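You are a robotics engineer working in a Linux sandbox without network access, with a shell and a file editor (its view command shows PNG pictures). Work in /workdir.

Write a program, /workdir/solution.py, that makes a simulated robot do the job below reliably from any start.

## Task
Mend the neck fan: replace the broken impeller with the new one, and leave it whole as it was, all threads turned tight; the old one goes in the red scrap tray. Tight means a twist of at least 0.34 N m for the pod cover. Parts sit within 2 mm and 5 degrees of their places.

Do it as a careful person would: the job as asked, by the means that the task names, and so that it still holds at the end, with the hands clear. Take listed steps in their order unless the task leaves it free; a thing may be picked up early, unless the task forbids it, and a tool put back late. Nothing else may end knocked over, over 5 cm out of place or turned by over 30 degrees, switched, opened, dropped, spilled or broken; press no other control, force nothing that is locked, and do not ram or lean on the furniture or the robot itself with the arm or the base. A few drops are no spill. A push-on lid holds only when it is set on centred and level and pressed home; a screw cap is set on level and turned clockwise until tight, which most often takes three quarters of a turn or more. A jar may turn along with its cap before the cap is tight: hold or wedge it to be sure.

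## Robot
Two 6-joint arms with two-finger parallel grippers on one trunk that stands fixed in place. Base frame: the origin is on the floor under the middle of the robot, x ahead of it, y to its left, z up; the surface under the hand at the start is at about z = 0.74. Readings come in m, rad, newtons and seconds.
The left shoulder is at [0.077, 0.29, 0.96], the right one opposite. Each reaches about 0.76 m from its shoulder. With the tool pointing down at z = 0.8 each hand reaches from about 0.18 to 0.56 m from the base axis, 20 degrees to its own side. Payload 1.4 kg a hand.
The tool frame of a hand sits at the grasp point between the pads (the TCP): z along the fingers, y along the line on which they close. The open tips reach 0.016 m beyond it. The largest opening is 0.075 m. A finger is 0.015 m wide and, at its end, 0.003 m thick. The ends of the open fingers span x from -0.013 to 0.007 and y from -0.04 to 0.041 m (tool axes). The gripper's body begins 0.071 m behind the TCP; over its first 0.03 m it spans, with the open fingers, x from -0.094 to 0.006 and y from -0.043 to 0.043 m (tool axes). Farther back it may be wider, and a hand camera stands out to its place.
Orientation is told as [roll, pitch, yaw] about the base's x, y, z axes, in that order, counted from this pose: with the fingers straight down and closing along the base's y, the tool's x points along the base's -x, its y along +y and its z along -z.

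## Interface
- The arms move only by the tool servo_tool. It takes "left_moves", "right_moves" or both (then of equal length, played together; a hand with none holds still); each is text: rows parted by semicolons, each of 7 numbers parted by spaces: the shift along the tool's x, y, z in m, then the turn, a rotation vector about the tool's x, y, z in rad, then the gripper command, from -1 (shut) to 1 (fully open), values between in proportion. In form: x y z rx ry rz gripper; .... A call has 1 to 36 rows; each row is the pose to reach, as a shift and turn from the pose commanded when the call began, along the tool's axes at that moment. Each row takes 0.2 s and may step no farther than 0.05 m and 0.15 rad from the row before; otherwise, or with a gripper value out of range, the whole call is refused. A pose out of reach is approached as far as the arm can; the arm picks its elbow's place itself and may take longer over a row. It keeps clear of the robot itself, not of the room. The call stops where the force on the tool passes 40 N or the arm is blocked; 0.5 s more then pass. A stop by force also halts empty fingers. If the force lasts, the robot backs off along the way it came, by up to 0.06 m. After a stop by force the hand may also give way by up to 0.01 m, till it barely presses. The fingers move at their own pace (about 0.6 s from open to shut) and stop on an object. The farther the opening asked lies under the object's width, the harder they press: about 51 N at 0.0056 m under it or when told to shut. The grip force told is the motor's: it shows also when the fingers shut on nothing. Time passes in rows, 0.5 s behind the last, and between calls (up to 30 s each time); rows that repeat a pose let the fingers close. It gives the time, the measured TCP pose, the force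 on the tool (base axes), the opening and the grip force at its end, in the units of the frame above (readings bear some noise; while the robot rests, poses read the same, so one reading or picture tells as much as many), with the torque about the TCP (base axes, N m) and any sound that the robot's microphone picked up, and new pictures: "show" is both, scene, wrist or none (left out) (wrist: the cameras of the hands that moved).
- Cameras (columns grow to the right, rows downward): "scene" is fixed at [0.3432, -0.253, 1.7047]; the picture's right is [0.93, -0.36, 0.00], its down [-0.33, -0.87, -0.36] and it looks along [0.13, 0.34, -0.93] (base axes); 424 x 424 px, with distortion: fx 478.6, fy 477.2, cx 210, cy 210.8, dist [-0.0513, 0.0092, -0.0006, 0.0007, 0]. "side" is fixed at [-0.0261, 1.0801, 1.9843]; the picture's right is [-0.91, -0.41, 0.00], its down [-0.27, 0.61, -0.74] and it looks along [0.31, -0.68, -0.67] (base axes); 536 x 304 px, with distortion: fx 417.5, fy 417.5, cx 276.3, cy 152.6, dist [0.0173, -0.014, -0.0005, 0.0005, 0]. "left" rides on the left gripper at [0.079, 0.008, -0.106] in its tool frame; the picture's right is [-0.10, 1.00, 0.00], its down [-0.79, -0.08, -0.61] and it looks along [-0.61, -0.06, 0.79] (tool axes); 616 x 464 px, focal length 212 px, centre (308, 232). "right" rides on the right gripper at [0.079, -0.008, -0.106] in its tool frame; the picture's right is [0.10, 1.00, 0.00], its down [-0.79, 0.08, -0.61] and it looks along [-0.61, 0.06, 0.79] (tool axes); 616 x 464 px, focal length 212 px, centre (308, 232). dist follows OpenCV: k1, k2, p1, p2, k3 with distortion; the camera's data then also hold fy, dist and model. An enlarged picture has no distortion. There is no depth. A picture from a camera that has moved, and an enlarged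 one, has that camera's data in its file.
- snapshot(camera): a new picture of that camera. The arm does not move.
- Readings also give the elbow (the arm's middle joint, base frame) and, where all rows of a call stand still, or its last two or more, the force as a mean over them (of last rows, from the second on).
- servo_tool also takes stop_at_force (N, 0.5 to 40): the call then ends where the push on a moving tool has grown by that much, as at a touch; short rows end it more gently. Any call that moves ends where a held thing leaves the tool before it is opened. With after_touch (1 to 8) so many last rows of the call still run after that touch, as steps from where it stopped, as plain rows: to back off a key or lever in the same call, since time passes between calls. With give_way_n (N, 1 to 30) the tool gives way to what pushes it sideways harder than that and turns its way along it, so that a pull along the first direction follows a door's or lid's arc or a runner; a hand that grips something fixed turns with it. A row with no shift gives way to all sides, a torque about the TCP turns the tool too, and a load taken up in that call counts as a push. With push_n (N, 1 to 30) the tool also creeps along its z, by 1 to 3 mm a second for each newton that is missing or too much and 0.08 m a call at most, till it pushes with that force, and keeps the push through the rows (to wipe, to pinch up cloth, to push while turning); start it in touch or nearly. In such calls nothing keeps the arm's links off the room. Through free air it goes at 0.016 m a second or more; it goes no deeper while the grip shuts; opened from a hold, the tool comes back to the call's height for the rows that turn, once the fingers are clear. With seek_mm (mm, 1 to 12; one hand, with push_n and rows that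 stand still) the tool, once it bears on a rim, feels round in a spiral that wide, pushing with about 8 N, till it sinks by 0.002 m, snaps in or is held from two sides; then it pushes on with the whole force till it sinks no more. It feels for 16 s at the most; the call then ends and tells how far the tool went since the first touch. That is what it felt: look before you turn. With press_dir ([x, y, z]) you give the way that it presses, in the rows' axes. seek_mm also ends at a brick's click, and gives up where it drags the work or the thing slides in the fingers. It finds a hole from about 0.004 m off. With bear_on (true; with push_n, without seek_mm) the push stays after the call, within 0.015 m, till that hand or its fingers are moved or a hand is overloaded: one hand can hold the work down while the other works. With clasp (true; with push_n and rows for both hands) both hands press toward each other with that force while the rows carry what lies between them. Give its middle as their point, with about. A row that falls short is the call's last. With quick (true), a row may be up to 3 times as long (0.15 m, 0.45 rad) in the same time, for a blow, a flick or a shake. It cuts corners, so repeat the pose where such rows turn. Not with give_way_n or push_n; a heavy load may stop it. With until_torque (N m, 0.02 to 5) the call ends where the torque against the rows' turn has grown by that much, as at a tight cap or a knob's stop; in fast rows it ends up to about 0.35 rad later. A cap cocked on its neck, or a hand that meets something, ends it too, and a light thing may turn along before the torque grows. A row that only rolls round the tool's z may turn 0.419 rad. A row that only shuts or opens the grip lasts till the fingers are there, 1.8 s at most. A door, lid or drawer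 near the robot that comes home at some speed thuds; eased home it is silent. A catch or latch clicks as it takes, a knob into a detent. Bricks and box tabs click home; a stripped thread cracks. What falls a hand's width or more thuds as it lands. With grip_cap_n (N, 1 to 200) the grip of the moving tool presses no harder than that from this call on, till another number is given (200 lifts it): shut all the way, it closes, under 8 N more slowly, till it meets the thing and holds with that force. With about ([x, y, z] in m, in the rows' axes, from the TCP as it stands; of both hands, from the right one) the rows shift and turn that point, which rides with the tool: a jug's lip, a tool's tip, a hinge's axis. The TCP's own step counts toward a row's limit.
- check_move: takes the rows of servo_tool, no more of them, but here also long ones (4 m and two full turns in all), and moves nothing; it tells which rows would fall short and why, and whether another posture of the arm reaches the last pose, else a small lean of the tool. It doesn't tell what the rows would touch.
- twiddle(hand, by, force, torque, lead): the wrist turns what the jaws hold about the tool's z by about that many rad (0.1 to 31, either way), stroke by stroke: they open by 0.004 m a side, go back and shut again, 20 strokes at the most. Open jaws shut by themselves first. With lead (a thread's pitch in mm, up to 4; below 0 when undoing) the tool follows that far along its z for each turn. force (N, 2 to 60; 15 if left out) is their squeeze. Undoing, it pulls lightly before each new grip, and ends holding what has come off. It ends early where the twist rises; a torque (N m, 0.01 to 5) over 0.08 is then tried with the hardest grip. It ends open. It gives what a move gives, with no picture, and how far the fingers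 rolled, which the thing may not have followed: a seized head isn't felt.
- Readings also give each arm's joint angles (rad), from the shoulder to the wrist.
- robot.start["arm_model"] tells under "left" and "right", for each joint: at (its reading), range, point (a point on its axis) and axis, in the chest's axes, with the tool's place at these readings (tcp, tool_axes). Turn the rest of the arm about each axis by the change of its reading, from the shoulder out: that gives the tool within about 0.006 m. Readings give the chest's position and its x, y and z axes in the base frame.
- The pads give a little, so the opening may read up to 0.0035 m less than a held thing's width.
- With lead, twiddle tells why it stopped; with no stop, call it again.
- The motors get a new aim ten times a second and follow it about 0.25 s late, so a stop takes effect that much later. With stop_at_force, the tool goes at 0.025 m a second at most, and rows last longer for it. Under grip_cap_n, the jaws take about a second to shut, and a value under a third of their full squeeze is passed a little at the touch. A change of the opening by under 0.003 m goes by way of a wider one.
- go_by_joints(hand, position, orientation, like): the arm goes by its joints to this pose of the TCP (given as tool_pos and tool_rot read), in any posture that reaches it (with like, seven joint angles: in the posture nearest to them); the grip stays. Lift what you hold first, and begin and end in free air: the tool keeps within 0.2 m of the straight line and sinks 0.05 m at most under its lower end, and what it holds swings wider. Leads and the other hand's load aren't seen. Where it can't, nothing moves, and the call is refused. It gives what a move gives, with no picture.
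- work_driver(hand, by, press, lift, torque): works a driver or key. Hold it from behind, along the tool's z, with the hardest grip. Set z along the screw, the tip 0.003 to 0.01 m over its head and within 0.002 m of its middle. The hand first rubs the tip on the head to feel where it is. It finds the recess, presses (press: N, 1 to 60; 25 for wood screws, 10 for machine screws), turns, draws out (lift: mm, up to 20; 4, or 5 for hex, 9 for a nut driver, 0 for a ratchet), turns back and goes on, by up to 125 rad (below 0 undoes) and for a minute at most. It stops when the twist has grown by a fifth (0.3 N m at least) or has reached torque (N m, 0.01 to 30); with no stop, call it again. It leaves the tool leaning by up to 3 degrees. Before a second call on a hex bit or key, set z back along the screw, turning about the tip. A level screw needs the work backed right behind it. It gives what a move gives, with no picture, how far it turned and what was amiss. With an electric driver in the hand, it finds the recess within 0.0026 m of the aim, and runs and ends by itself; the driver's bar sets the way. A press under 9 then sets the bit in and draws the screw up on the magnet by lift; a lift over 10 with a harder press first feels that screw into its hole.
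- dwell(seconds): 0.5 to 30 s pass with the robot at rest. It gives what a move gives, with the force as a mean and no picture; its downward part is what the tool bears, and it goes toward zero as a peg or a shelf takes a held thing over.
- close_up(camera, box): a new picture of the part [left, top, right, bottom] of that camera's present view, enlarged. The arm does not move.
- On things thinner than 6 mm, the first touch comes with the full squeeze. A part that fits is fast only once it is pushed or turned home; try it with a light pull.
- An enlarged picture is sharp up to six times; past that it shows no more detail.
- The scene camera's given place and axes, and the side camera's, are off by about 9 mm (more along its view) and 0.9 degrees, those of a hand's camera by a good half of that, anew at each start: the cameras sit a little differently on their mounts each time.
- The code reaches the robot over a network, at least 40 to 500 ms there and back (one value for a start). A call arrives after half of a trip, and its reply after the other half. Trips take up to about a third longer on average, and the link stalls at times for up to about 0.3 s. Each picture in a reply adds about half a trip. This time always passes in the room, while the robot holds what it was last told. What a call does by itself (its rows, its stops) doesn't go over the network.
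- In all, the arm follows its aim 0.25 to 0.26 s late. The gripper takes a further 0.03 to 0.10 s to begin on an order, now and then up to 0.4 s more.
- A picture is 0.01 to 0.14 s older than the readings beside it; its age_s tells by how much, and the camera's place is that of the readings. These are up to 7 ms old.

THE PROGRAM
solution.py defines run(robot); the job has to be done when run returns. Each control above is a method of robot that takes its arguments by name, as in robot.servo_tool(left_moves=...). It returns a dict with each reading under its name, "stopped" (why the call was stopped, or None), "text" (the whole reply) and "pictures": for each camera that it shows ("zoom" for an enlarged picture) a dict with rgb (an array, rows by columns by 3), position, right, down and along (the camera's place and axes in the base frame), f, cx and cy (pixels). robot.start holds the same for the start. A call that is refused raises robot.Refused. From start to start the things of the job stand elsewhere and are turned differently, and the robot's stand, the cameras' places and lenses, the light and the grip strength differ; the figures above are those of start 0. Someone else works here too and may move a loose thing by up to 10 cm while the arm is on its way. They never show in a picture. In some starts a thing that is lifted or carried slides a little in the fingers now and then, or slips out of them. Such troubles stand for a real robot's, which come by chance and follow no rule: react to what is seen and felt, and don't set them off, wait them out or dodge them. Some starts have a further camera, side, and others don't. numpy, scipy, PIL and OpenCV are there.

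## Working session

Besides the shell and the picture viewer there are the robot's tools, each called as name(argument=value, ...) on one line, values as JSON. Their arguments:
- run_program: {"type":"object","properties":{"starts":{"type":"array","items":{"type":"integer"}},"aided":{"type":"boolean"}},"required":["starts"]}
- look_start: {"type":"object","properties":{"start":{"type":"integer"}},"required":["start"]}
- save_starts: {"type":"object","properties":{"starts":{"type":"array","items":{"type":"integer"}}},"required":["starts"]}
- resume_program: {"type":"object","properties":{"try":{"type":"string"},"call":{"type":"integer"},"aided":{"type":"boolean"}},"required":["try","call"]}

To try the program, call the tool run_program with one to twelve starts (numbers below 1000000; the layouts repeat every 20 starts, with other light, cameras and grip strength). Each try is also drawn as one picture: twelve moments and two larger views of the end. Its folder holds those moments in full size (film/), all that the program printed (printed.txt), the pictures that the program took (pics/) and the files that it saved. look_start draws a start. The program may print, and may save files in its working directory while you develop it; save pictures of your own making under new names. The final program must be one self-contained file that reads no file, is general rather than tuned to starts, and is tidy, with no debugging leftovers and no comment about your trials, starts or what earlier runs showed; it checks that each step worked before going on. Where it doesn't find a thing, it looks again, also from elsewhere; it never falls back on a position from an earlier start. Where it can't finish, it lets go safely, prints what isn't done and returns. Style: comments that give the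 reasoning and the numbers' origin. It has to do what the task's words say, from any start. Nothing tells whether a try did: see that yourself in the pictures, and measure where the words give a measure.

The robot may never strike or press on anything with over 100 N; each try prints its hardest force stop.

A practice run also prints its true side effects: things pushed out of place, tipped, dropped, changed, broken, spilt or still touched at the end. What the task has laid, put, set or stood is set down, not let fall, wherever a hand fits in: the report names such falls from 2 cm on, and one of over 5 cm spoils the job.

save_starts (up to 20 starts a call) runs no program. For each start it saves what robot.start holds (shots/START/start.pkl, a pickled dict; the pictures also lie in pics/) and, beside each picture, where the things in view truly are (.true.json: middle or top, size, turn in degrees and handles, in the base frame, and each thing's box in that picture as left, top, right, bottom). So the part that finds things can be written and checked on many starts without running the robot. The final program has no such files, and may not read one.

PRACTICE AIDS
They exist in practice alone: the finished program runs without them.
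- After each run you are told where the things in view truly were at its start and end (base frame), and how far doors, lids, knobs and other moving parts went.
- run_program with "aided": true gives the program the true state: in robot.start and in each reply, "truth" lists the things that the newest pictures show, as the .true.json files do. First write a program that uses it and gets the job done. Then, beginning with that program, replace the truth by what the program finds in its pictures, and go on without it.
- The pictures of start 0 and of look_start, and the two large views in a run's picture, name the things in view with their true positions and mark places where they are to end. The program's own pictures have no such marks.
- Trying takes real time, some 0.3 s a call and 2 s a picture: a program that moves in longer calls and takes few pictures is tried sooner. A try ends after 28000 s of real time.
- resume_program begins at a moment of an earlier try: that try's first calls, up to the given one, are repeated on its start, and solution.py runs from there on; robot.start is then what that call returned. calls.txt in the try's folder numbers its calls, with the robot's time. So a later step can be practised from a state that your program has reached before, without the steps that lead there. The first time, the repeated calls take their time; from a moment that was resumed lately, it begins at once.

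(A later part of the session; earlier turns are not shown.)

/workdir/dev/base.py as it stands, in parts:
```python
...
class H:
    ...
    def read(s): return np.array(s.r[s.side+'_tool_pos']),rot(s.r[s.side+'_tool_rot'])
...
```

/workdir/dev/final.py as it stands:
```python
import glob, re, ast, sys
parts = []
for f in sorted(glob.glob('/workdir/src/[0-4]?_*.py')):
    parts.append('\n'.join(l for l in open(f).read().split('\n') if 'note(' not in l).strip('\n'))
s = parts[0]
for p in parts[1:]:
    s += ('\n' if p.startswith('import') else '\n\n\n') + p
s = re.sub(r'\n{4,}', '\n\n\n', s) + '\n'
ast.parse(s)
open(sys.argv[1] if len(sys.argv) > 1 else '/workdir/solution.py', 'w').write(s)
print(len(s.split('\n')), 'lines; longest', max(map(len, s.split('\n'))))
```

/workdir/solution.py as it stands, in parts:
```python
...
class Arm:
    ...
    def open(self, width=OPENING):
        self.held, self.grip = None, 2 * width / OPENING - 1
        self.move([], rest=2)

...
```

```bash
cd /workdir && python3 dev/final.py && wc -l solution.py && cmp solution.py v/final.py; sed -n 1,80p solution.py
```

```text
1681 lines; longest 120
1680 solution.py
"""Mends the neck fan: the pod beside the NG tag gets the new impeller, and the broken one goes in the red tray.

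The cover is unscrewed and the knob pulled off, and both are stood on the bench. Then the impellers are
changed, the knob is pressed home and the cover is screwed tight.

The shaft leaves about 1 mm of room, while the arms' readings are off by several millimetres and degrees.
So each arm first learns its errors by looking at the fan's board. After that, every grip and every fit is
steered by close-ups of the hand's camera, in which outlines of known size are fitted to the edges; the
part in the hand and the pod are measured in the same picture, so that what errors remain cancel.
Each step checks its result, and after a mishap it is begun again from what is then seen.
"""


from itertools import product

import cv2
import numpy as np
from scipy import ndimage
from scipy.spatial.transform import Rotation

MM = 0.001
DEG = np.pi / 180
UP = np.array([0.0, 0.0, 1.0])
FINGERS_DOWN = np.diag([-1.0, 1.0, -1.0])  # the tool's axes at roll = pitch = yaw = 0
inv = np.linalg.inv
norm = np.linalg.norm


# ---------------------------------------------------------------- poses (4 x 4 matrices)

def turn(vector):
    return cv2.Rodrigues(np.asarray(vector, float).reshape(3, 1))[0]


def turn_vector(rotation):
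    return Rotation.from_matrix(rotation).as_rotvec()


def pose(rotation=None, place=None):
    result = np.eye(4)
    if rotation is not None:
        result[:3, :3] = rotation
    if place is not None:
        result[:3, 3] = place
    return result


def shift(x, y, z):
    return pose(place=(x, y, z))


def upright(x, y, z, yaw=0.0):
    return pose(turn((0, 0, yaw)), (x, y, z))


def nudge(step):
    """The pose that six numbers stand for: a rotation vector, then a shift."""
    return pose(turn(step[:3]), step[3:6])


def gap(start, end):
    """The nudge that leads from one pose to another, in the first one's axes."""
    between = inv(start) @ end
    return np.r_[turn_vector(between[:3, :3]), between[:3, 3]]


def apply(matrix, points):
    return np.asarray(points, float) @ matrix[:3, :3].T + matrix[:3, 3]


def yaw_of(matrix):
    return float(np.arctan2(matrix[1, 0] - matrix[0, 1], matrix[0, 0] + matrix[1, 1]))


def line(start, end, step=0.03, swing=0.12):
    """Poses along the straight way from start (left out) to end."""
    way = gap(start, end)
    count = int(max(1, np.ceil(norm(way[3:]) / step), np.ceil(norm(way[:3]) / swing)))
    return [start @ nudge(way * k / count) for k in range(1, count + 1)]
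```

```bash
cd /workdir && python3 -c "import ast;ast.parse(open('solution.py').read())" && grep -n -i -E "truth|open\(|pickle|imwrite|\.save|note\(|CHECKPOINT|trial|earlier run|start [0-9]|TODO|debug" solution.py; grep -n "print(" solution.py; python3 -m pyflakes solution.py 2>&1 | head
```

```text
817:    def open(self, width=OPENING):
1246:            arm.open(part.opening)
1305:        arm.open(max(part.opening, 2 * part.radius + 0.012))
1375:                arm.open(fallen.opening)
1416:        arm.open()
1551:            arm.open(new.opening)
1570:        arm.open(knob.opening - MM)
1615:        arm.open()
1629:                arm.open(arm.held.opening)
1661:                print("Mishap:", trouble)
1680:        print("Not done:", words)
python3.13: No module named pyflakes
```

run_program(starts=[1012,1013,1014,1015,1016,1017,1018,1019,1020,1021])

```text
start 1012: the program ran to its end; ended at 448 s after 277 calls; force stops 0; side effects: none; picture: runs/048_start1012/film.png
truly, at the start (base frame, m): new impeller middle [0.392, 0.124, 0.752], turned 127.0 degrees; pod cover middle [0.505, 0.073, 0.78], turned -90.0 degrees; broken impeller middle [0.505, 0.073, 0.768], turned -90.0 degrees; red scrap tray top [0.587, -0.11, 0.744], turned -36.0 degrees; pink fan box middle [0.435, -0.276, 0.778], turned -91.0 degrees; red scrap tray middle [0.587, -0.11, 0.755], turned -36.0 degrees; purple fan box middle [0.435, -0.362, 0.778], turned -90.0 degrees; neck fan body middle [0.572, 0.135, 0.769], turned -90.0 degrees; white lead box middle [0.448, -0.441, 0.76], turned -89.0 degrees
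truly, at the end (base frame, m): new impeller middle [0.504, 0.073, 0.768], turned 125.0 degrees; retaining knob middle [0.504, 0.073, 0.778], turned -89.0 degrees; pod cover middle [0.504, 0.073, 0.78], turned 16.0 degrees; broken impeller middle [0.587, -0.113, 0.756], turned -110.0 degrees; red scrap tray top [0.587, -0.11, 0.744], turned -36.0 degrees; purple fan box middle [0.435, -0.362, 0.778], turned -90.0 degrees; pink fan box middle [0.435, -0.276, 0.778], turned -91.0 degrees; white lead box middle [0.448, -0.441, 0.76], turned -89.0 degrees; fan carton left bottom flap middle [0.401, -0.6, 0.749], turned to 0.0 degrees (shut 90.0, open 0.0); fan carton front bottom flap middle [0.397, -0.62, 0.742], turned to 0.0 degrees (shut 90.0, open 0.0); blue cell middle [0.503, 0.523, 0.754], turned -90.0 degrees; scent pad middle [0.553, 0.455, 0.745], turned -90.0 degrees; shipping label middle [0.618, -0.39, 0.815], turned -90.0 degrees; strap eye middle [0.405, 0.635, 0.749], turned -90.0 degrees; fan carton left wall middle [0.498, -0.6, 0.749], turned to 2.0 degrees (shut 90.0, open 0.0); fan carton middle [0.498, -0.62, 0.742], turned -90.0 degrees
truly, parts that move: fan carton left bottom flap turns from 90 (shut) to 0 (open) degrees: 0 at the start, 0 to 0 on the way, 0 at the end; fan carton front bottom flap turns from 90 (shut) to 0 (open) degrees: 0 at the start, 0 to 0 on the way, 0 at the end; fan carton left wall turns from 90 (shut) to 0 (open) degrees: 2 at the start, 2 to 2 on the way, 2 at the end; fan carton left top flap turns from 90 (shut) to 0 (open) degrees: 0 at the start, 0 to 0 on the way, 0 at the end

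start 1013: the program ran to its end; ended at 330 s after 234 calls; force stops 0; side effects: none; picture: runs/048_start1013/film.png
truly, at the start (base frame, m): new impeller middle [0.314, 0.105, 0.752], turned -8.0 degrees; pod cover middle [0.455, 0.123, 0.78], turned -90.0 degrees; broken impeller middle [0.455, 0.123, 0.768], turned -90.0 degrees; red scrap tray top [0.533, -0.038, 0.744], turned -121.0 degrees; pink fan box middle [0.385, -0.226, 0.778], turned -91.0 degrees; neck fan body middle [0.522, 0.185, 0.769], turned -90.0 degrees; purple fan box middle [0.385, -0.312, 0.778], turned -90.0 degrees; red scrap tray middle [0.533, -0.038, 0.755], turned -121.0 degrees; white lead box middle [0.398, -0.391, 0.76], turned -89.0 degrees; scent pad middle [0.503, 0.505, 0.745], turned -90.0 degrees; yellow key middle [0.363, 0.575, 0.745], turned -90.0 degrees; shipping label middle [0.568, -0.34, 0.815], turned -90.0 degrees; blue cell middle [0.453, 0.573, 0.754], turned -90.0 degrees; scent cap middle [0.568, 0.505, 0.745], turned -90.0 degrees
truly, at the end (base frame, m): new impeller middle [0.455, 0.123, 0.768], turned 5.0 degrees; retaining knob middle [0.455, 0.123, 0.778], turned -86.0 degrees; pod cover middle [0.455, 0.123, 0.78], turned 43.0 degrees; broken impeller middle [0.531, -0.041, 0.756], turned -100.0 degrees; red scrap tray top [0.533, -0.038, 0.744], turned -121.0 degrees; purple fan box middle [0.385, -0.312, 0.778], turned -90.0 degrees; white lead box middle [0.398, -0.391, 0.76], turned -89.0 degrees; pink fan box middle [0.385, -0.226, 0.778], turned -91.0 degrees; fan carton left bottom flap middle [0.35, -0.55, 0.749], turned to 0.0 degrees (shut 90.0, open 0.0); fan carton front bottom flap middle [0.347, -0.57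, 0.742], turned to 0.0 degrees (shut 90.0, open 0.0); shipping label middle [0.568, -0.34, 0.815], turned -90.0 degrees; fan carton left wall middle [0.448, -0.55, 0.749], turned to 2.0 degrees (shut 90.0, open 0.0); scent pad middle [0.503, 0.505, 0.745], turned -90.0 degrees; fan carton middle [0.448, -0.57, 0.742], turned -90.0 degrees; neck fan body middle [0.523, 0.184, 0.769], turned -91.0 degrees; label feeder middle [0.594, -0.34, 0.777], turned -90.0 degrees
truly, parts that move: fan carton left bottom flap turns from 90 (shut) to 0 (open) degrees: 0 at the start, 0 to 0 on the way, 0 at the end; fan carton front bottom flap turns from 90 (shut) to 0 (open) degrees: 0 at the start, 0 to 0 on the way, 0 at the end; fan carton left wall turns from 90 (shut) to 0 (open) degrees: 2 at the start, 2 to 2 on the way, 2 at the end; fan carton left top flap turns from 90 (shut) to 0 (open) degrees: 0 at the start, 0 to 0 on the way, 0 at the end

start 1014: the program ran to its end; ended at 330 s after 221 calls; force stops 0; side effects: none; picture: runs/048_start1014/film.png
truly, at the start (base frame, m): new impeller middle [0.321, -0.043, 0.752], turned 81.0 degrees; pod cover middle [0.405, -0.027, 0.78], turned -90.0 degrees; broken impeller middle [0.405, -0.027, 0.768], turned -90.0 degrees; red scrap tray top [0.43, -0.203, 0.744], turned -106.0 degrees; red scrap tray middle [0.43, -0.203, 0.755], turned -106.0 degrees; pink fan box middle [0.335, -0.376, 0.778], turned -91.0 degrees; neck fan body middle [0.472, 0.035, 0.769], turned -90.0 degrees; purple fan box middle [0.335, -0.462, 0.778], turned -90.0 degrees; scent pad middle [0.453, 0.355, 0.745], turned -90.0 degrees; shipping label middle [0.518, -0.49, 0.815], turned -90.0 degrees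; yellow key middle [0.313, 0.425, 0.745], turned -90.0 degrees; scent cap middle [0.518, 0.355, 0.745], turned -90.0 degrees; blue cell middle [0.403, 0.423, 0.754], turned -90.0 degrees; white lead box middle [0.348, -0.541, 0.76], turned -89.0 degrees; label feeder middle [0.544, -0.49, 0.777], turned -90.0 degrees; white key middle [0.313, 0.48, 0.745], turned -90.0 degrees
truly, at the end (base frame, m): new impeller middle [0.404, -0.027, 0.768], turned 73.0 degrees; retaining knob middle [0.404, -0.027, 0.778], turned -91.0 degrees; pod cover middle [0.404, -0.027, 0.78], turned 15.0 degrees; broken impeller middle [0.428, -0.207, 0.756], turned -116.0 degrees; red scrap tray top [0.43, -0.203, 0.744], turned -106.0 degrees; pink fan box middle [0.335, -0.376, 0.778], turned -91.0 degrees; yellow key middle [0.313, 0.425, 0.745], turned -90.0 degrees; purple fan box middle [0.335, -0.462, 0.778], turned -90.0 degrees; blue cell middle [0.403, 0.423, 0.754], turned -90.0 degrees; scent pad middle [0.453, 0.355, 0.745], turned -90.0 degrees; white lead box middle [0.348, -0.541, 0.76], turned -89.0 degrees; red scrap tray middle [0.43, -0.203, 0.755], turned -106.0 degrees; shipping label middle [0.518, -0.49, 0.815], turned -90.0 degrees; scent cap middle [0.518, 0.355, 0.745], turned -90.0 degrees; small rotor middle [0.518, 0.44, 0.751], turned -90.0 degrees; label feeder middle [0.544, -0.49, 0.777], turned -90.0 degrees
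truly, parts that move: fan carton left bottom flap turns from 90 (shut) to 0 (open) degrees: 0 at the start, 0 to 0 on the way, 0 at the end; fan carton left wall turns from 90 (shut) to 0 (open) degrees: 2 at the start, 2 to 2 on the way, 2 at the end

start 1015: the program ran to its end; ended at 384 s after 273 calls; force stops 0; side effects: none; picture: runs/048_start1015/film.png
truly, at the start (base frame, m): new impeller middle [0.351, 0.019, 0.752], turned -83.0 degrees; pod cover middle [0.405, 0.123, 0.78], turned -90.0 degrees; broken impeller middle [0.405, 0.123, 0.768], turned -90.0 degrees; red scrap tray top [0.412, -0.115, 0.744], turned 9.0 degrees; pink fan box middle [0.335, -0.226, 0.778], turned -91.0 degrees; neck fan body middle [0.472, 0.185, 0.769], turned -90.0 degrees; red scrap tray middle [0.412, -0.115, 0.755], turned 9.0 degrees; purple fan box middle [0.335, -0.312, 0.778], turned -90.0 degrees; scent pad middle [0.453, 0.505, 0.745], turned -90.0 degrees; white lead box middle [0.348, -0.391, 0.76], turned -89.0 degrees; shipping label middle [0.518, -0.34, 0.815], turned -90.0 degrees; scent cap middle [0.518, 0.505, 0.745], turned -90.0 degrees; yellow key middle [0.313, 0.575, 0.745], turned -90.0 degrees; blue cell middle [0.403, 0.573, 0.754], turned -90.0 degrees; label feeder middle [0.544, -0.34, 0.777], turned -90.0 degrees; leaflet middle [0.733, 0.098, 0.873], turned -79.0 degrees
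truly, at the end (base frame, m): new impeller middle [0.404, 0.123, 0.768], turned -68.0 degrees; retaining knob middle [0.404, 0.123, 0.778], turned -87.0 degrees; pod cover middle [0.404, 0.123, 0.78], turned 11.0 degrees; broken impeller middle [0.41, -0.117, 0.756], turned -112.0 degrees; red scrap tray top [0.412, -0.115, 0.744], turned 9.0 degrees; purple fan box middle [0.335, -0.312, 0.778], turned -90.0 degrees; white lead box middle [0.348, -0.391, 0.76], turned -89.0 degrees; pink fan box middle [0.335, -0.226, 0.778], turned -91.0 degrees; shipping label middle [0.518, -0.34, 0.815], turned -90.0 degrees; fan carton left bottom flap middle [0.301, -0.55, 0.749], turned to 0.0 degrees (shut 90.0, open 0.0); fan carton front bottom flap middle [0.297, -0.57, 0.742], turned to 0.0 degrees (shut 90.0, open 0.0); fan carton left wall middle [0.398, -0.55, 0.749], turned to 2.0 degrees (shut 90.0, open 0.0); scent pad middle [0.453, 0.505, 0.745], turned -90.0 degrees; label feeder middle [0.544, -0.34, 0.777], turned -90.0 degrees; fan carton middle [0.398, -0.57, 0.742], turned -90.0 degrees; neck fan body middle [0.472, 0.183, 0.769], turned -92.0 degrees
truly, parts that move: fan carton left bottom flap turns from 90 (shut) to 0 (open) degrees: 0 at the start, 0 to 0 on the way, 0 at the end; fan carton front bottom flap turns from 90 (shut) to 0 (open) degrees: 0 at the start, 0 to 0 on the way, 0 at the end; fan carton left wall turns from 90 (shut) to 0 (open) degrees: 2 at the start, 2 to 2 on the way, 2 at the end; fan carton left top flap turns from 90 (shut) to 0 (open) degrees: 0 at the start, 0 to 0 on the way, 0 at the end

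start 1016: the program ran to its end; ended at 378 s after 239 calls; force stops 0; side effects: none; picture: runs/048_start1016/film.png
truly, at the start (base frame, m): new impeller middle [0.453, -0.071, 0.752], turned -159.0 degrees; pod cover middle [0.505, 0.073, 0.78], turned -90.0 degrees; broken impeller middle [0.505, 0.073, 0.768], turned -90.0 degrees; red scrap tray top [0.613, -0.123, 0.744], turned -106.0 degrees; pink fan box middle [0.435, -0.276, 0.778], turned -91.0 degrees; purple fan box middle [0.435, -0.362, 0.778], turned -90.0 degrees; neck fan body middle [0.572, 0.135, 0.769], turned -90.0 degrees; red scrap tray middle [0.613, -0.123, 0.755], turned -106.0 degrees; white lead box middle [0.448, -0.441, 0.76], turned -89.0 degrees; shipping label middle [0.618, -0.39, 0.815], turned -90.0 degrees
truly, at the end (base frame, m): new impeller middle [0.504, 0.073, 0.768], turned -145.0 degrees; retaining knob middle [0.504, 0.073, 0.778], turned -81.0 degrees; pod cover middle [0.504, 0.073, 0.78], turned 16.0 degrees; broken impeller middle [0.612, -0.125, 0.756], turned -112.0 degrees; red scrap tray top [0.613, -0.123, 0.744], turned -106.0 degrees; purple fan box middle [0.435, -0.362, 0.778], turned -90.0 degrees; pink fan box middle [0.435, -0.276, 0.778], turned -91.0 degrees; white lead box middle [0.448, -0.441, 0.76], turned -89.0 degrees; yellow key middle [0.413, 0.525, 0.745], turned -90.0 degrees; blue cell middle [0.503, 0.523, 0.754], turned -90.0 degrees; fan carton left bottom flap middle [0.4, -0.6, 0.749], turned to 0.0 degrees (shut 90.0, open 0.0); scent pad middle [0.553, 0.455, 0.745], turned -90.0 degrees; fan carton front bottom flap middle [0.397, -0.62, 0.742], turned to 0.0 degrees (shut 90.0, open 0.0);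 shipping label middle [0.618, -0.39, 0.815], turned -90.0 degrees; fan carton left wall middle [0.498, -0.6, 0.749], turned to 2.0 degrees (shut 90.0, open 0.0); key board middle [0.503, 0.612, 0.758], turned -90.0 degrees
truly, parts that move: fan carton left bottom flap turns from 90 (shut) to 0 (open) degrees: 0 at the start, 0 to 0 on the way, 0 at the end; fan carton front bottom flap turns from 90 (shut) to 0 (open) degrees: 0 at the start, 0 to 0 on the way, 0 at the end; fan carton left wall turns from 90 (shut) to 0 (open) degrees: 2 at the start, 2 to 2 on the way, 2 at the end

start 1017: the program ran to its end; ended at 455 s after 290 calls; force stops 0; side effects: none; picture: runs/048_start1017/film.png
truly, at the start (base frame, m): new impeller middle [0.55, -0.021, 0.752], turned 177.0 degrees; pod cover middle [0.505, 0.073, 0.78], turned -90.0 degrees; broken impeller middle [0.505, 0.073, 0.768], turned -90.0 degrees; red scrap tray top [0.382, -0.031, 0.744], turned -96.0 degrees; red scrap tray middle [0.382, -0.031, 0.755], turned -96.0 degrees; pink fan box middle [0.435, -0.276, 0.778], turned -91.0 degrees; neck fan body middle [0.572, 0.135, 0.769], turned -90.0 degrees; purple fan box middle [0.435, -0.362, 0.778], turned -90.0 degrees; yellow key middle [0.413, 0.525, 0.745], turned -90.0 degrees; scent pad middle [0.553, 0.455, 0.745], turned -90.0 degrees; blue cell middle [0.503, 0.523, 0.754], turned -90.0 degrees; scent cap middle [0.618, 0.455, 0.745], turned -90.0 degrees; white key middle [0.413, 0.58, 0.745], turned -90.0 degrees
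truly, at the end (base frame, m): new impeller middle [0.504, 0.073, 0.768], turned -176.0 degrees; retaining knob middle [0.504, 0.073, 0.778], turned -86.0 degrees; pod cover middle [0.504, 0.073, 0.78], turned 16.0 degrees; broken impeller middle [0.378, -0.029, 0.756], turned -107.0 degrees; red scrap tray top [0.383, -0.031, 0.744], turned -96.0 degrees; purple fan box middle [0.435, -0.362, 0.778], turned -90.0 degrees; pink fan box middle [0.435, -0.276, 0.778], turned -91.0 degrees; white lead box middle [0.448, -0.441, 0.76], turned -89.0 degrees; fan carton left bottom flap middle [0.401, -0.6, 0.749], turned to 0.0 degrees (shut 90.0, open 0.0); blue cell middle [0.503, 0.523, 0.754], turned -90.0 degrees; fan carton front bottom flap middle [0.397, -0.62, 0.742], turned to 0.0 degrees (shut 90.0, open 0.0); scent pad middle [0.553, 0.455, 0.745], turned -90.0 degrees; shipping label middle [0.618, -0.39, 0.815], turned -90.0 degrees; fan carton left wall middle [0.498, -0.6, 0.749], turned to 2.0 degrees (shut 90.0, open 0.0); red scrap tray middle [0.383, -0.031, 0.755], turned -96.0 degrees; fan carton middle [0.498, -0.62, 0.742], turned -90.0 degrees
truly, parts that move: fan carton left bottom flap turns from 90 (shut) to 0 (open) degrees: 0 at the start, 0 to 0 on the way, 0 at the end; fan carton front bottom flap turns from 90 (shut) to 0 (open) degrees: 0 at the start, 0 to 0 on the way, 0 at the end; fan carton left wall turns from 90 (shut) to 0 (open) degrees: 2 at the start, 2 to 2 on the way, 2 at the end

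start 1018: the program ran to its end; ended at 410 s after 226 calls; force stops 0; side effects: none; picture: runs/048_start1018/film.png
truly, at the start (base frame, m): new impeller middle [0.369, -0.175, 0.752], turned 71.0 degrees; pod cover middle [0.455, -0.077, 0.78], turned -90.0 degrees; broken impeller middle [0.455, -0.077, 0.768], turned -90.0 degrees; red scrap tray top [0.52, -0.283, 0.744], turned 159.0 degrees; pink fan box middle [0.385, -0.426, 0.778], turned -91.0 degrees; red scrap tray middle [0.52, -0.283, 0.755], turned 159.0 degrees; neck fan body middle [0.522, -0.015, 0.769], turned -90.0 degrees; purple fan box middle [0.385, -0.512, 0.778], turned -90.0 degrees; yellow key middle [0.363, 0.375, 0.745], turned -90.0 degrees; scent pad middle [0.503, 0.305, 0.745], turned -90.0 degrees; shipping label middle [0.568, -0.54, 0.815], turned -90.0 degrees; white lead box middle [0.398, -0.591, 0.76], turned -89.0 degrees
truly, at the end (base frame, m): new impeller middle [0.454, -0.077, 0.768], turned 75.0 degrees; retaining knob middle [0.454, -0.077, 0.778], turned -93.0 degrees; pod cover middle [0.454, -0.077, 0.78], turned 16.0 degrees; broken impeller middle [0.522, -0.285, 0.756], turned -116.0 degrees; red scrap tray top [0.52, -0.283, 0.744], turned 159.0 degrees; pink fan box middle [0.385, -0.426, 0.778], turned -91.0 degrees; purple fan box middle [0.385, -0.512, 0.778], turned -90.0 degrees; blue cell middle [0.453, 0.373, 0.754], turned -90.0 degrees; white lead box middle [0.398, -0.591, 0.76], turned -89.0 degrees; scent pad middle [0.503, 0.305, 0.745], turned -90.0 degrees; red scrap tray middle [0.52, -0.283, 0.755], turned 159.0 degrees; small rotor middle [0.568, 0.39, 0.751], turned -90.0 degrees; scent cap middle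 [0.568, 0.305, 0.745], turned -90.0 degrees; shipping label middle [0.568, -0.54, 0.815], turned -90.0 degrees; label feeder middle [0.594, -0.54, 0.777], turned -90.0 degrees; fan carton left bottom flap middle [0.35, -0.75, 0.749], turned to 0.0 degrees (shut 90.0, open 0.0)
truly, parts that move: fan carton left bottom flap turns from 90 (shut) to 0 (open) degrees: 0 at the start, 0 to 0 on the way, 0 at the end

start 1019: the program ran to its end; ended at 427 s after 266 calls; force stops 0; side effects: none; picture: runs/048_start1019/film.png
truly, at the start (base frame, m): new impeller middle [0.355, 0.002, 0.752], turned -156.0 degrees; pod cover middle [0.455, 0.123, 0.78], turned -90.0 degrees; broken impeller middle [0.455, 0.123, 0.768], turned -90.0 degrees; red scrap tray top [0.488, -0.011, 0.744], turned -155.0 degrees; pink fan box middle [0.385, -0.226, 0.778], turned -91.0 degrees; neck fan body middle [0.522, 0.185, 0.769], turned -90.0 degrees; red scrap tray middle [0.488, -0.011, 0.755], turned -155.0 degrees; purple fan box middle [0.385, -0.312, 0.778], turned -90.0 degrees; scent pad middle [0.503, 0.505, 0.745], turned -90.0 degrees; yellow key middle [0.363, 0.575, 0.745], turned -90.0 degrees; blue cell middle [0.453, 0.573, 0.754], turned -90.0 degrees; scent cap middle [0.568, 0.505, 0.745], turned -90.0 degrees; white lead box middle [0.398, -0.391, 0.76], turned -89.0 degrees; white key middle [0.363, 0.63, 0.745], turned -90.0 degrees; small rotor middle [0.568, 0.59, 0.751], turned -90.0 degrees; shipping label middle [0.568, -0.34, 0.815], turned -90.0 degrees
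truly, at the end (base frame, m): new impeller middle [0.454, 0.123, 0.768], turned -137.0 degrees; retaining knob middle [0.454, 0.123, 0.778], turned -84.0 degrees; pod cover middle [0.454, 0.123, 0.78], turned 15.0 degrees; broken impeller middle [0.483, -0.013, 0.756], turned -102.0 degrees; red scrap tray top [0.488, -0.011, 0.744], turned -155.0 degrees; purple fan box middle [0.385, -0.312, 0.778], turned -90.0 degrees; white lead box middle [0.398, -0.391, 0.76], turned -89.0 degrees; pink fan box middle [0.385, -0.226, 0.778], turned -91.0 degrees; fan carton left bottom flap middle [0.351, -0.55, 0.749], turned to 0.0 degrees (shut 90.0, open 0.0); fan carton front bottom flap middle [0.347, -0.57, 0.742], turned to 0.0 degrees (shut 90.0, open 0.0); shipping label middle [0.568, -0.34, 0.815], turned -90.0 degrees; fan carton left wall middle [0.448, -0.55, 0.749], turned to 2.0 degrees (shut 90.0, open 0.0); blue cell middle [0.453, 0.573, 0.754], turned -90.0 degrees; scent pad middle [0.503, 0.505, 0.745], turned -90.0 degrees; fan carton middle [0.448, -0.57, 0.742], turned -90.0 degrees; neck fan body middle [0.522, 0.183, 0.769], turned -92.0 degrees
truly, parts that move: fan carton left bottom flap turns from 90 (shut) to 0 (open) degrees: 0 at the start, 0 to 0 on the way, 0 at the end; fan carton front bottom flap turns from 90 (shut) to 0 (open) degrees: 0 at the start, 0 to 0 on the way, 0 at the end; fan carton left wall turns from 90 (shut) to 0 (open) degrees: 2 at the start, 2 to 2 on the way, 2 at the end
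Mishap: the knob could not be gripped

start 1020: the program ran to its end; ended at 341 s after 236 calls; force stops 0; side effects: none; picture: runs/048_start1020/film.png
truly, at the start (base frame, m): new impeller middle [0.411, -0.193, 0.752], turned -52.0 degrees; pod cover middle [0.455, 0.073, 0.78], turned -90.0 degrees; broken impeller middle [0.455, 0.073, 0.768], turned -90.0 degrees; red scrap tray top [0.591, -0.053, 0.744], turned -34.0 degrees; pink fan box middle [0.385, -0.276, 0.778], turned -91.0 degrees; purple fan box middle [0.385, -0.362, 0.778], turned -90.0 degrees; neck fan body middle [0.522, 0.135, 0.769], turned -90.0 degrees; white lead box middle [0.398, -0.441, 0.76], turned -89.0 degrees; red scrap tray middle [0.591, -0.053, 0.755], turned -34.0 degrees; shipping label middle [0.568, -0.39, 0.815], turned -90.0 degrees; label feeder middle [0.594, -0.39, 0.777], turned -90.0 degrees; scent pad middle [0.503, 0.455, 0.745], turned -90.0 degrees
truly, at the end (base frame, m): new impeller middle [0.454, 0.073, 0.768], turned -32.0 degrees; retaining knob middle [0.454, 0.073, 0.778], turned -79.0 degrees; pod cover middle [0.454, 0.073, 0.78], turned 17.0 degrees; broken impeller middle [0.592, -0.053, 0.756], turned -107.0 degrees; red scrap tray top [0.591, -0.053, 0.744], turned -34.0 degrees; purple fan box middle [0.385, -0.362, 0.778], turned -90.0 degrees; pink fan box middle [0.385, -0.276, 0.778], turned -91.0 degrees; white lead box middle [0.398, -0.441, 0.76], turned -89.0 degrees; yellow key middle [0.363, 0.525, 0.745], turned -90.0 degrees; fan carton left bottom flap middle [0.35, -0.6, 0.749], turned to 0.0 degrees (shut 90.0, open 0.0); shipping label middle [0.568, -0.39, 0.815], turned -90.0 degrees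; blue cell middle [0.453, 0.523, 0.754], turned -90.0 degrees; scent pad middle [0.503, 0.455, 0.745], turned -90.0 degrees; fan carton front bottom flap middle [0.347, -0.62, 0.742], turned to 0.0 degrees (shut 90.0, open 0.0); fan carton left wall middle [0.448, -0.6, 0.749], turned to 2.0 degrees (shut 90.0, open 0.0); fan carton middle [0.448, -0.62, 0.742], turned -90.0 degrees
truly, parts that move: fan carton left bottom flap turns from 90 (shut) to 0 (open) degrees: 0 at the start, 0 to 0 on the way, 0 at the end; fan carton front bottom flap turns from 90 (shut) to 0 (open) degrees: 0 at the start, 0 to 0 on the way, 0 at the end; fan carton left wall turns from 90 (shut) to 0 (open) degrees: 2 at the start, 2 to 2 on the way, 2 at the end; fan carton left top flap turns from 90 (shut) to 0 (open) degrees: 0 at the start, 0 to 0 on the way, 0 at the end

start 1021: the program ran to its end; ended at 325 s after 226 calls; force stops 0; side effects: none; picture: runs/048_start1021/film.png
truly, at the start (base frame, m): new impeller middle [0.312, -0.146, 0.752], turned 43.0 degrees; pod cover middle [0.455, -0.027, 0.78], turned -90.0 degrees; broken impeller middle [0.455, -0.027, 0.768], turned -90.0 degrees; red scrap tray top [0.531, -0.19, 0.744], turned -89.0 degrees; pink fan box middle [0.385, -0.376, 0.778], turned -91.0 degrees; red scrap tray middle [0.531, -0.19, 0.755], turned -89.0 degrees; purple fan box middle [0.385, -0.462, 0.778], turned -90.0 degrees; neck fan body middle [0.522, 0.035, 0.769], turned -90.0 degrees; shipping label middle [0.568, -0.49, 0.815], turned -90.0 degrees; white lead box middle [0.398, -0.541, 0.76], turned -89.0 degrees; label feeder middle [0.594, -0.49, 0.777], turned -90.0 degrees; yellow key middle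 [0.363, 0.425, 0.745], turned -90.0 degrees; scent pad middle [0.503, 0.355, 0.745], turned -90.0 degrees
truly, at the end (base frame, m): new impeller middle [0.454, -0.027, 0.768], turned 46.0 degrees; retaining knob middle [0.454, -0.027, 0.778], turned -92.0 degrees; pod cover middle [0.454, -0.027, 0.78], turned 16.0 degrees; broken impeller middle [0.531, -0.19, 0.756], turned -111.0 degrees; red scrap tray top [0.531, -0.19, 0.744], turned -89.0 degrees; pink fan box middle [0.385, -0.376, 0.778], turned -91.0 degrees; yellow key middle [0.363, 0.425, 0.745], turned -90.0 degrees; purple fan box middle [0.385, -0.462, 0.778], turned -90.0 degrees; blue cell middle [0.453, 0.423, 0.754], turned -90.0 degrees; white lead box middle [0.398, -0.541, 0.76], turned -89.0 degrees; key board middle [0.453, 0.512, 0.758], turned -90.0 degrees; scent pad middle [0.503, 0.355, 0.745], turned -90.0 degrees; shipping label middle [0.568, -0.49, 0.815], turned -90.0 degrees; red scrap tray middle [0.531, -0.19, 0.755], turned -89.0 degrees; scent cap middle [0.568, 0.355, 0.745], turned -90.0 degrees; small rotor middle [0.568, 0.44, 0.751], turned -90.0 degrees
truly, parts that move: fan carton left bottom flap turns from 90 (shut) to 0 (open) degrees: 0 at the start, 0 to 0 on the way, 0 at the end; fan carton front bottom flap turns from 90 (shut) to 0 (open) degrees: 0 at the start, 0 to 0 on the way, 0 at the end; fan carton left wall turns from 90 (shut) to 0 (open) degrees: 2 at the start, 2 to 2 on the way, 2 at the end
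```

```bash
cd /workdir && ls runs/048_start1013 && tail -30 runs/048_start1013/calls.txt | cut -c1-260; echo; tail -22 runs/048_start1014/calls.txt | cut -c1-260
```

```text
calls.txt
film
film.png
pics
printed.txt
solution.py
205 292.7 s servo_tool
206 293.9 s servo_tool
207 295.0 s servo_tool
208 296.2 s servo_tool
209 297.4 s servo_tool
210 298.5 s servo_tool
211 299.7 s servo_tool
212 300.9 s servo_tool
213 302.0 s servo_tool
214 303.2 s servo_tool
215 306.4 s servo_tool
216 306.4 s close_up
217 307.7 s servo_tool
218 309.6 s servo_tool
219 310.6 s servo_tool
220 311.6 s servo_tool
221 312.5 s servo_tool
222 313.5 s servo_tool
223 314.5 s servo_tool
224 315.4 s servo_tool
225 316.4 s servo_tool
226 317.4 s servo_tool
227 318.3 s servo_tool
228 319.3 s servo_tool
229 320.4 s servo_tool
230 322.2 s servo_tool
231 322.2 s close_up
232 325.8 s servo_tool
233 325.8 s snapshot
234 330.2 s servo_tool

200 299.3 s servo_tool
201 300.6 s servo_tool
202 303.7 s servo_tool
203 303.8 s close_up
204 305.3 s servo_tool
205 307.3 s servo_tool
206 308.6 s servo_tool
207 309.7 s servo_tool
208 310.8 s servo_tool
209 311.8 s servo_tool
210 313.1 s servo_tool
211 314.1 s servo_tool
212 315.2 s servo_tool
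213 316.3 s servo_tool
214 317.4 s servo_tool
215 318.5 s servo_tool
216 319.7 s servo_tool
217 321.8 s servo_tool
218 322.0 s close_up
219 325.9 s servo_tool
220 326.0 s snapshot
221 329.4 s servo_tool
```

```bash
cd /workdir && sed -n 1575,1680p solution.py
```

```text
            raise Trouble("the knob is not home")

    def fingertips_over_knob(self):
        """Brings shut fingers just over the knob that stands on the shaft, and returns their arm."""
        def wanted():
            self.see_pod(arm)
            return upright(*(self.pod + top * UP), yaw) @ hand_at(-2 * MM, 0, 0, 0, lean)

        knob = self.knob
        arm, yaw, lean = self.choose(knob) or self.out_of_reach(knob)
        top = SHAFT_TOP + knob.height + 2 * MM
        self.use(arm).travel(raised(knob.tool(knob.place, yaw, lean), 0.03), TRAVEL)
        arm.shut(knob.force)
        self.hover(arm, wanted(), wanted, 0.8 * MM)
        return arm

    def put_cover_on(self):
        cover = self.cover
        if cover.fitted:
            arm, _, lean = self.choose(cover) or self.out_of_reach(cover)
            first, last = self.swing(arm, lean)
            if not self.grip(cover, arm, last, lean):
                raise Trouble("the cover is not level on the pod")
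        else:
            arm, lean = self.fetch(cover, self.pod)
            first, last = self.swing(arm, lean)
            self.sink(arm, self.aim_at_pod(arm, last, NECK_TOP + 3.5 * MM, 0.7 * MM), 3.5 * MM)
            arm.press(3)
            cover.place, cover.fitted = self.pod, True
        yaw, turned, step = last, 0, 10 * DEG
        while arm.twist < TIGHT:
            if turned > 400 * DEG:  # it is tight after about 100
                raise Trouble("the cover does not tighten")
            if yaw - step < first:
                self.regrip(arm, last - yaw, last, lean)
                yaw = last
            self.twist(arm, -step, PITCH, cover.place)
            yaw, turned = yaw - step, turned + step
            if arm.twist > 0.18:  # against the stop, each degree adds 0.15 N m
                step = 2 * DEG
        arm.open()
        arm.go(raised(arm.tool, 0.025), 5 * MM)
        place = self.locate(arm, cover, self.pod)
        if place is None or place[2] - self.pod[2] > 3.5 * MM:
            raise Trouble("the cover is not down on its seat")

    @staticmethod
    def out_of_reach(part):
        raise Trouble("the %s is out of reach" % part.name)

    def free_hands(self):
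        """Leaves a fitted part on the pod, stands a loose one on the bench, and takes both hands away."""
        for arm in self.arms:
            if arm.held and arm.held.fitted:
                arm.open(arm.held.opening)
        for arm in sorted(self.arms, key=lambda arm: arm.held is not None):
            if arm.held:
                self.put_aside(arm)
            self.park(arm)

    def find_lost(self):
        """Finds what has slipped: back on the pod, if it fell from just over that, or else on the bench."""
        for part in self.parts:
            if part.lost:
                part.fitted = norm(part.place[:2] - self.pod[:2]) < 0.02
                if part.fitted:
                    part.place = self.pod + part.seat * UP
                    arm, yaw, lean = self.choose(part) or self.out_of_reach(part)
                    arm.grip = 1.0
                    self.use(arm).travel(raised(part.tool(part.place, yaw, lean), part.depth + 0.02), TRAVEL)
                    seen = self.locate(arm, part, part.place) if part is self.cover else self.height_on_shaft(arm, part)
                    part.fitted = seen is not None
                if not part.fitted:
                    self.search(part)
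                part.lost = False

    def attempt(self, step):
        """Whether a step works at one of four tries; each of them starts with free hands."""
        for count in range(4):
            try:
                if count:
                    self.free_hands()
                    self.find_lost()
                step()
                return True
            except (Trouble, self.robot.Refused, ValueError) as trouble:  # the last: a fit that broke down
                print("Mishap:", trouble)
        return False


def run(robot):
    job = Job(robot)
    steps = [("find the fan, the tray and the new impeller", job.get_ready),
             ("unscrew the pod's cover", job.take_cover_off),
             ("pull the knob off", job.take_knob_off),
             ("put the broken impeller in the tray", job.scrap_old),
             ("put the new impeller on the shaft", job.fit_new),
             ("press the knob home", job.fit_knob),
             ("screw the cover tight", job.put_cover_on),
             ("see that the broken impeller is still in the tray", job.scrap_old)]
    while steps and job.attempt(steps[0][1]):
        steps.pop(0)
    if not job.attempt(job.free_hands):
        steps.append(("take the hands away", None))
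    for words, _ in steps:
        print("Not done:", words)
```

View /workdir/runs/048_start1013/film.png

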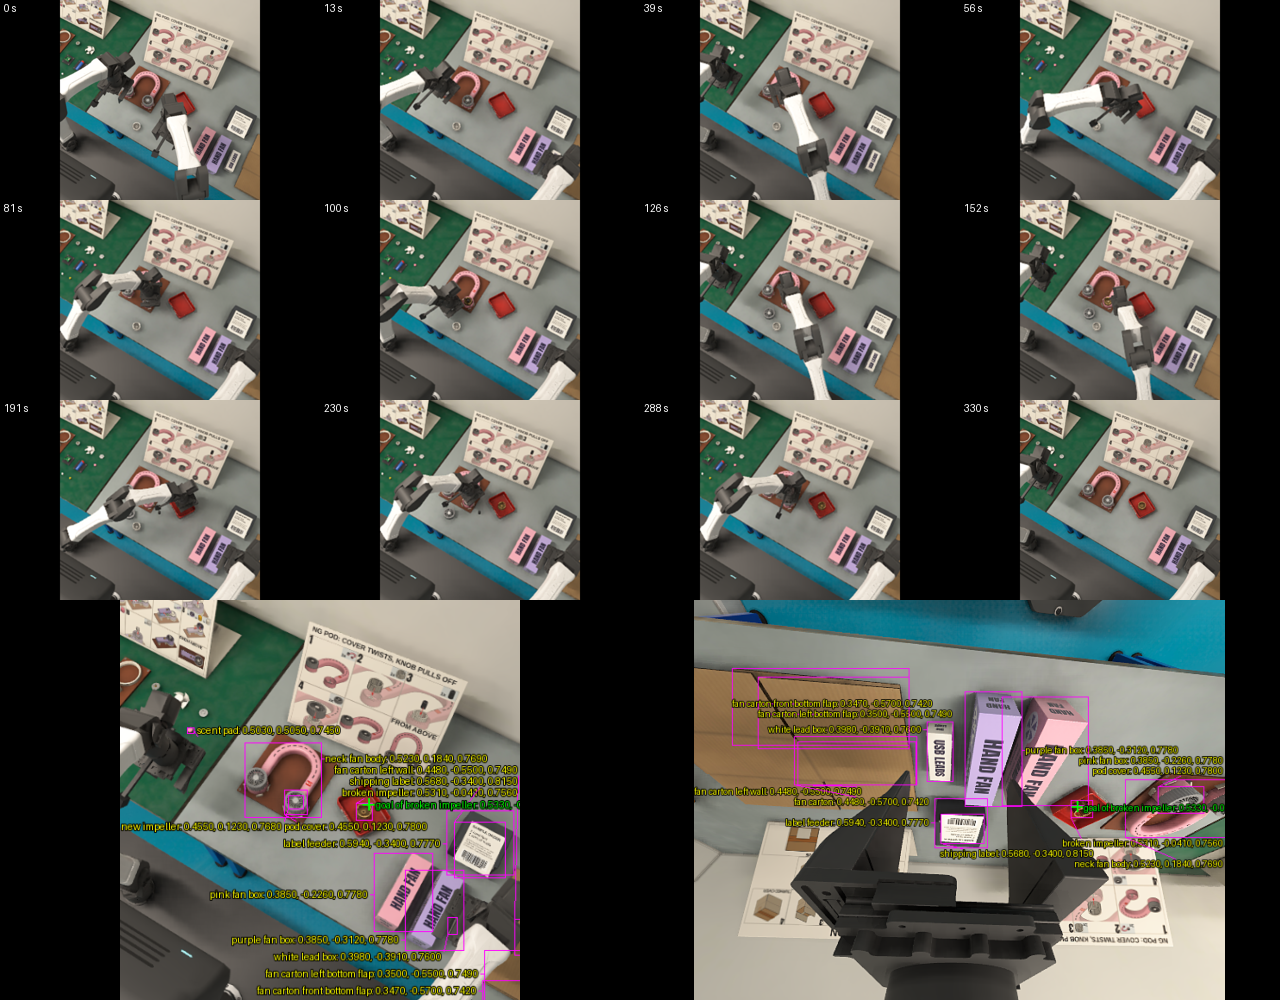

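```bash
cd /workdir && grep -n "def twist" -A32 solution.py; grep -n "def swing" -A22 solution.py; grep -n "def regrip" -A16 solution.py; grep -n "def take_cover_off" -A40 solution.py; grep -n "^TIGHT\|^PITCH" solution.py; grep -n "def fetch" -A30 solution.py
```

```text
1406:    def twist(self, arm, angle, pitch, middle):
1407-        """Screws the hand about the upright through this place, in rows of up to 7 degrees."""
1408-        axis, start = shift(middle[0], middle[1], 0), arm.true_pose(arm.solve(arm.command, arm.joints)[0])[0]
1409-        angles = np.linspace(0, angle, int(abs(angle) / (7 * DEG)) + 2)[1:]
1410-        arm.move([axis @ upright(0, 0, pitch * angle / (2 * np.pi), angle) @ inv(axis) @ start for angle in angles],
1411-                 free=arm.held is None)
1412-
1413-    def regrip(self, arm, back, yaw, lean):
1414-        """Lets go of the cover on the pod, turns back and takes it again at this yaw."""
1415-        cover = self.cover
1416-        arm.open()
1417-        self.twist(arm, back, 0, cover.place)
1418-        if not self.measure(arm, cover):
1419-            raise Trouble("the cover is not level on the pod")
1420-        arm.go(cover.tool(cover.place, yaw, lean), 3 * MM)
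1421-        if not self.close_on(arm, cover, yaw):
1422-            raise Trouble("the cover could not be gripped again")
1423-
1424-    def hold_down(self, arm):
1425-        """Bears with shut fingers on the other pod's near edge, leaning away from the hand that works."""
1426-        toward = (self.pod - self.other_pod) / norm(self.pod - self.other_pod)
1427-        x, y, _ = self.other_pod + 0.018 * toward
1428-        arm.grip = -1.0
1429-        for aside in (16 * DEG, 26 * DEG):
1430-            away = shift(x, y, FAN_TOP + 6 * MM) @ pose(turn(aside * np.cross(toward, UP)))
1431-            tools = (away @ hand_at(0, 0, 0, arm.heading((x, y)), lean) for lean in LEANS)
1432-            tool = next((tool for tool in tools if arm.reaches(tool, raised(tool, 0.04))), None)
1433-            if tool is None:
1434-                continue
1435-            arm.travel(shift(*(0.012 * UP - 0.04 * toward)) @ tool, TRAVEL)
1436-            arm.move(line(arm.tool, raised(tool, 0.006), 0.01) + [tool])
1437-            if norm(gap(arm.tool, tool)[3:]) < 6 * MM:
1438-                arm.press(20, rows=8, bear_on=True)
1113:    def swing(self, arm, lean):
1114-        """The first and last yaw of the longest stroke, up to 80 degrees, in which the arm can turn the cover."""
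1115-        ends = []
1116-        for way in (-1, 1):
1117-            yaw = arm.heading(self.pod)
1118-            for _ in range(8):
1119-                if not arm.reaches(raised(self.cover.tool(self.pod, yaw + way * 5 * DEG, lean), 0.03)):
1120-                    break
1121-                yaw += way * 5 * DEG
1122-            ends.append(yaw)
1123-        return ends
1124-
1125-    def choose(self, part, goals=(), arms=None):
1126-        """The arm, yaw and lean with which to take a part where it is and to stand it at the goals, or None."""
1127-        def serves(arm, lean, place, yaw):
1128-            tool = part.tool(place, yaw, lean)
1129-            return arm.reaches(tool, raised(tool, TRAVEL - tool[2, 3]))
1130-
1131-        heights, choices = ndimage.maximum_filter(self.relief(part), 3), []
1132-        for arm in arms or self.arms:
1133-            for rank, lean in enumerate(LEANS):
1134-                if not all(serves(arm, lean, goal, arm.heading(goal)) for goal in goals):
1135-                    continue
1413:    def regrip(self, arm, back, yaw, lean):
1414-        """Lets go of the cover on the pod, turns back and takes it again at this yaw."""
1415-        cover = self.cover
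1416-        arm.open()
1417-        self.twist(arm, back, 0, cover.place)
1418-        if not self.measure(arm, cover):
1419-            raise Trouble("the cover is not level on the pod")
1420-        arm.go(cover.tool(cover.place, yaw, lean), 3 * MM)
1421-        if not self.close_on(arm, cover, yaw):
1422-            raise Trouble("the cover could not be gripped again")
1423-
1424-    def hold_down(self, arm):
1425-        """Bears with shut fingers on the other pod's near edge, leaning away from the hand that works."""
1426-        toward = (self.pod - self.other_pod) / norm(self.pod - self.other_pod)
1427-        x, y, _ = self.other_pod + 0.018 * toward
1428-        arm.grip = -1.0
1429-        for aside in (16 * DEG, 26 * DEG):
1455:    def take_cover_off(self):
1456-        cover = self.cover
1457-        if not cover.fitted:
1458-            return
1459-        arm, _, lean = self.choose(cover) or self.out_of_reach(cover)
1460-        first, last = self.swing(arm, lean)
1461-        if not self.grip(cover, arm, first, lean):
1462-            raise Trouble("the cover was not found on the pod")
1463-        while self.undone < 540 * DEG:
1464-            # A loose cover may tip when it is let go of, so a whole stroke is kept for the thread's end.
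1465-            stroke = min(last - first, STILL_FAST - self.undone) if self.undone < STILL_FAST - DEG else last - first
1466-            self.twist(arm, stroke, PITCH, cover.place)
1467-            self.undone += stroke
1468-            if self.undone > STILL_FAST + DEG and self.lifts_off(arm):
1469-                cover.fitted = False
1470-                self.put_aside(arm)
1471-                return
1472-            self.regrip(arm, -stroke, first, lean)
1473-        raise Trouble("the cover does not come off")
1474-
1475-    def lifts_off(self, arm):
1476-        """Tries the cover with a short lift: it is free if the pod's neck comes into sight under it."""
1477-        start = arm.tool
1478-        arm.move(line(start, raised(start, 0.01), 2 * MM), free=False)
1479-        try:
1480-            self.see_pod(arm)
1481-            if self.over_pod(arm) > NECK_TOP + 1.5 * MM:
1482-                return True
1483-        except Trouble:
1484-            pass
1485-        arm.move(line(arm.tool, start, 2 * MM), free=False)
1486-        return False
1487-
1488-    def take_knob_off(self):
1489-        """The knob sits so fast that it would lift the whole fan, so the other hand holds the fan down."""
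1490-        knob = self.knob
1491-        if not knob.fitted:
1492-            return
1493-        arm, holder = self.arms if self.pod[1] < self.other_pod[1] else self.arms[::-1]
1494-        self.grip(knob, *(self.choose(knob, arms=[arm]) or self.out_of_reach(knob)))
1495-        self.hold_down(holder)
879:TIGHT = 0.62
880:PITCH = 4 * MM
1321:    def fetch(self, part, goal):
1322-        """Takes up a loose part with an arm that can bring it to the goal; returns that arm and its lean."""
1323-        for _ in range(6):
1324-            direct = self.choose(part, [goal])
1325-            choice = direct or self.choose(part)
1326-            if choice is None:
1327-                raise Trouble("the %s is out of reach" % part.name)
1328-            if not self.grip(part, *choice):
1329-                self.search(part)
1330-                continue
1331-            arm, _, lean = choice
1332-            arm.go(raised(arm.tool, 0.012), 4 * MM)
1333-            if direct:
1334-                return arm, lean
1335-            self.put_aside(arm)  # nearer to the pod, where the other arm can take it
1336-        raise Trouble("the %s could not be picked up" % part.name)
1337-
1338-    def stand_knob_up(self):
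1339-        """Takes the fallen knob with the fingers leaning one way, and puts it down with them leaning the other.
1340-
1341-        The hand clears the bench from -32 to 42 degrees of lean, and the knob rights itself from 30 degrees off.
1342-        Where the arm cannot lean so far as the knob lies, it is only laid down anew where it can."""
1343-        def room_for(arm, tool, place):
1344-            return (self.crowding(heights, arm, tool, fallen, place) == 0
1345-                    and arm.reaches(tool, raised(tool, TRAVEL - tool[2, 3])))
1346-
1347-        def grip_for(arms, place, top, leans):
1348-            for arm, (lean, last), yaw in product(arms, np.array(leans) * DEG, (top, top + np.pi)):
1349-                lifts_top = (last > lean) == (yaw == top)
1350-                if (lifts_top or last == lean) and room_for(arm, fallen.tool(place, yaw, lean), place):
1351-                    return arm, yaw, lean, last
```

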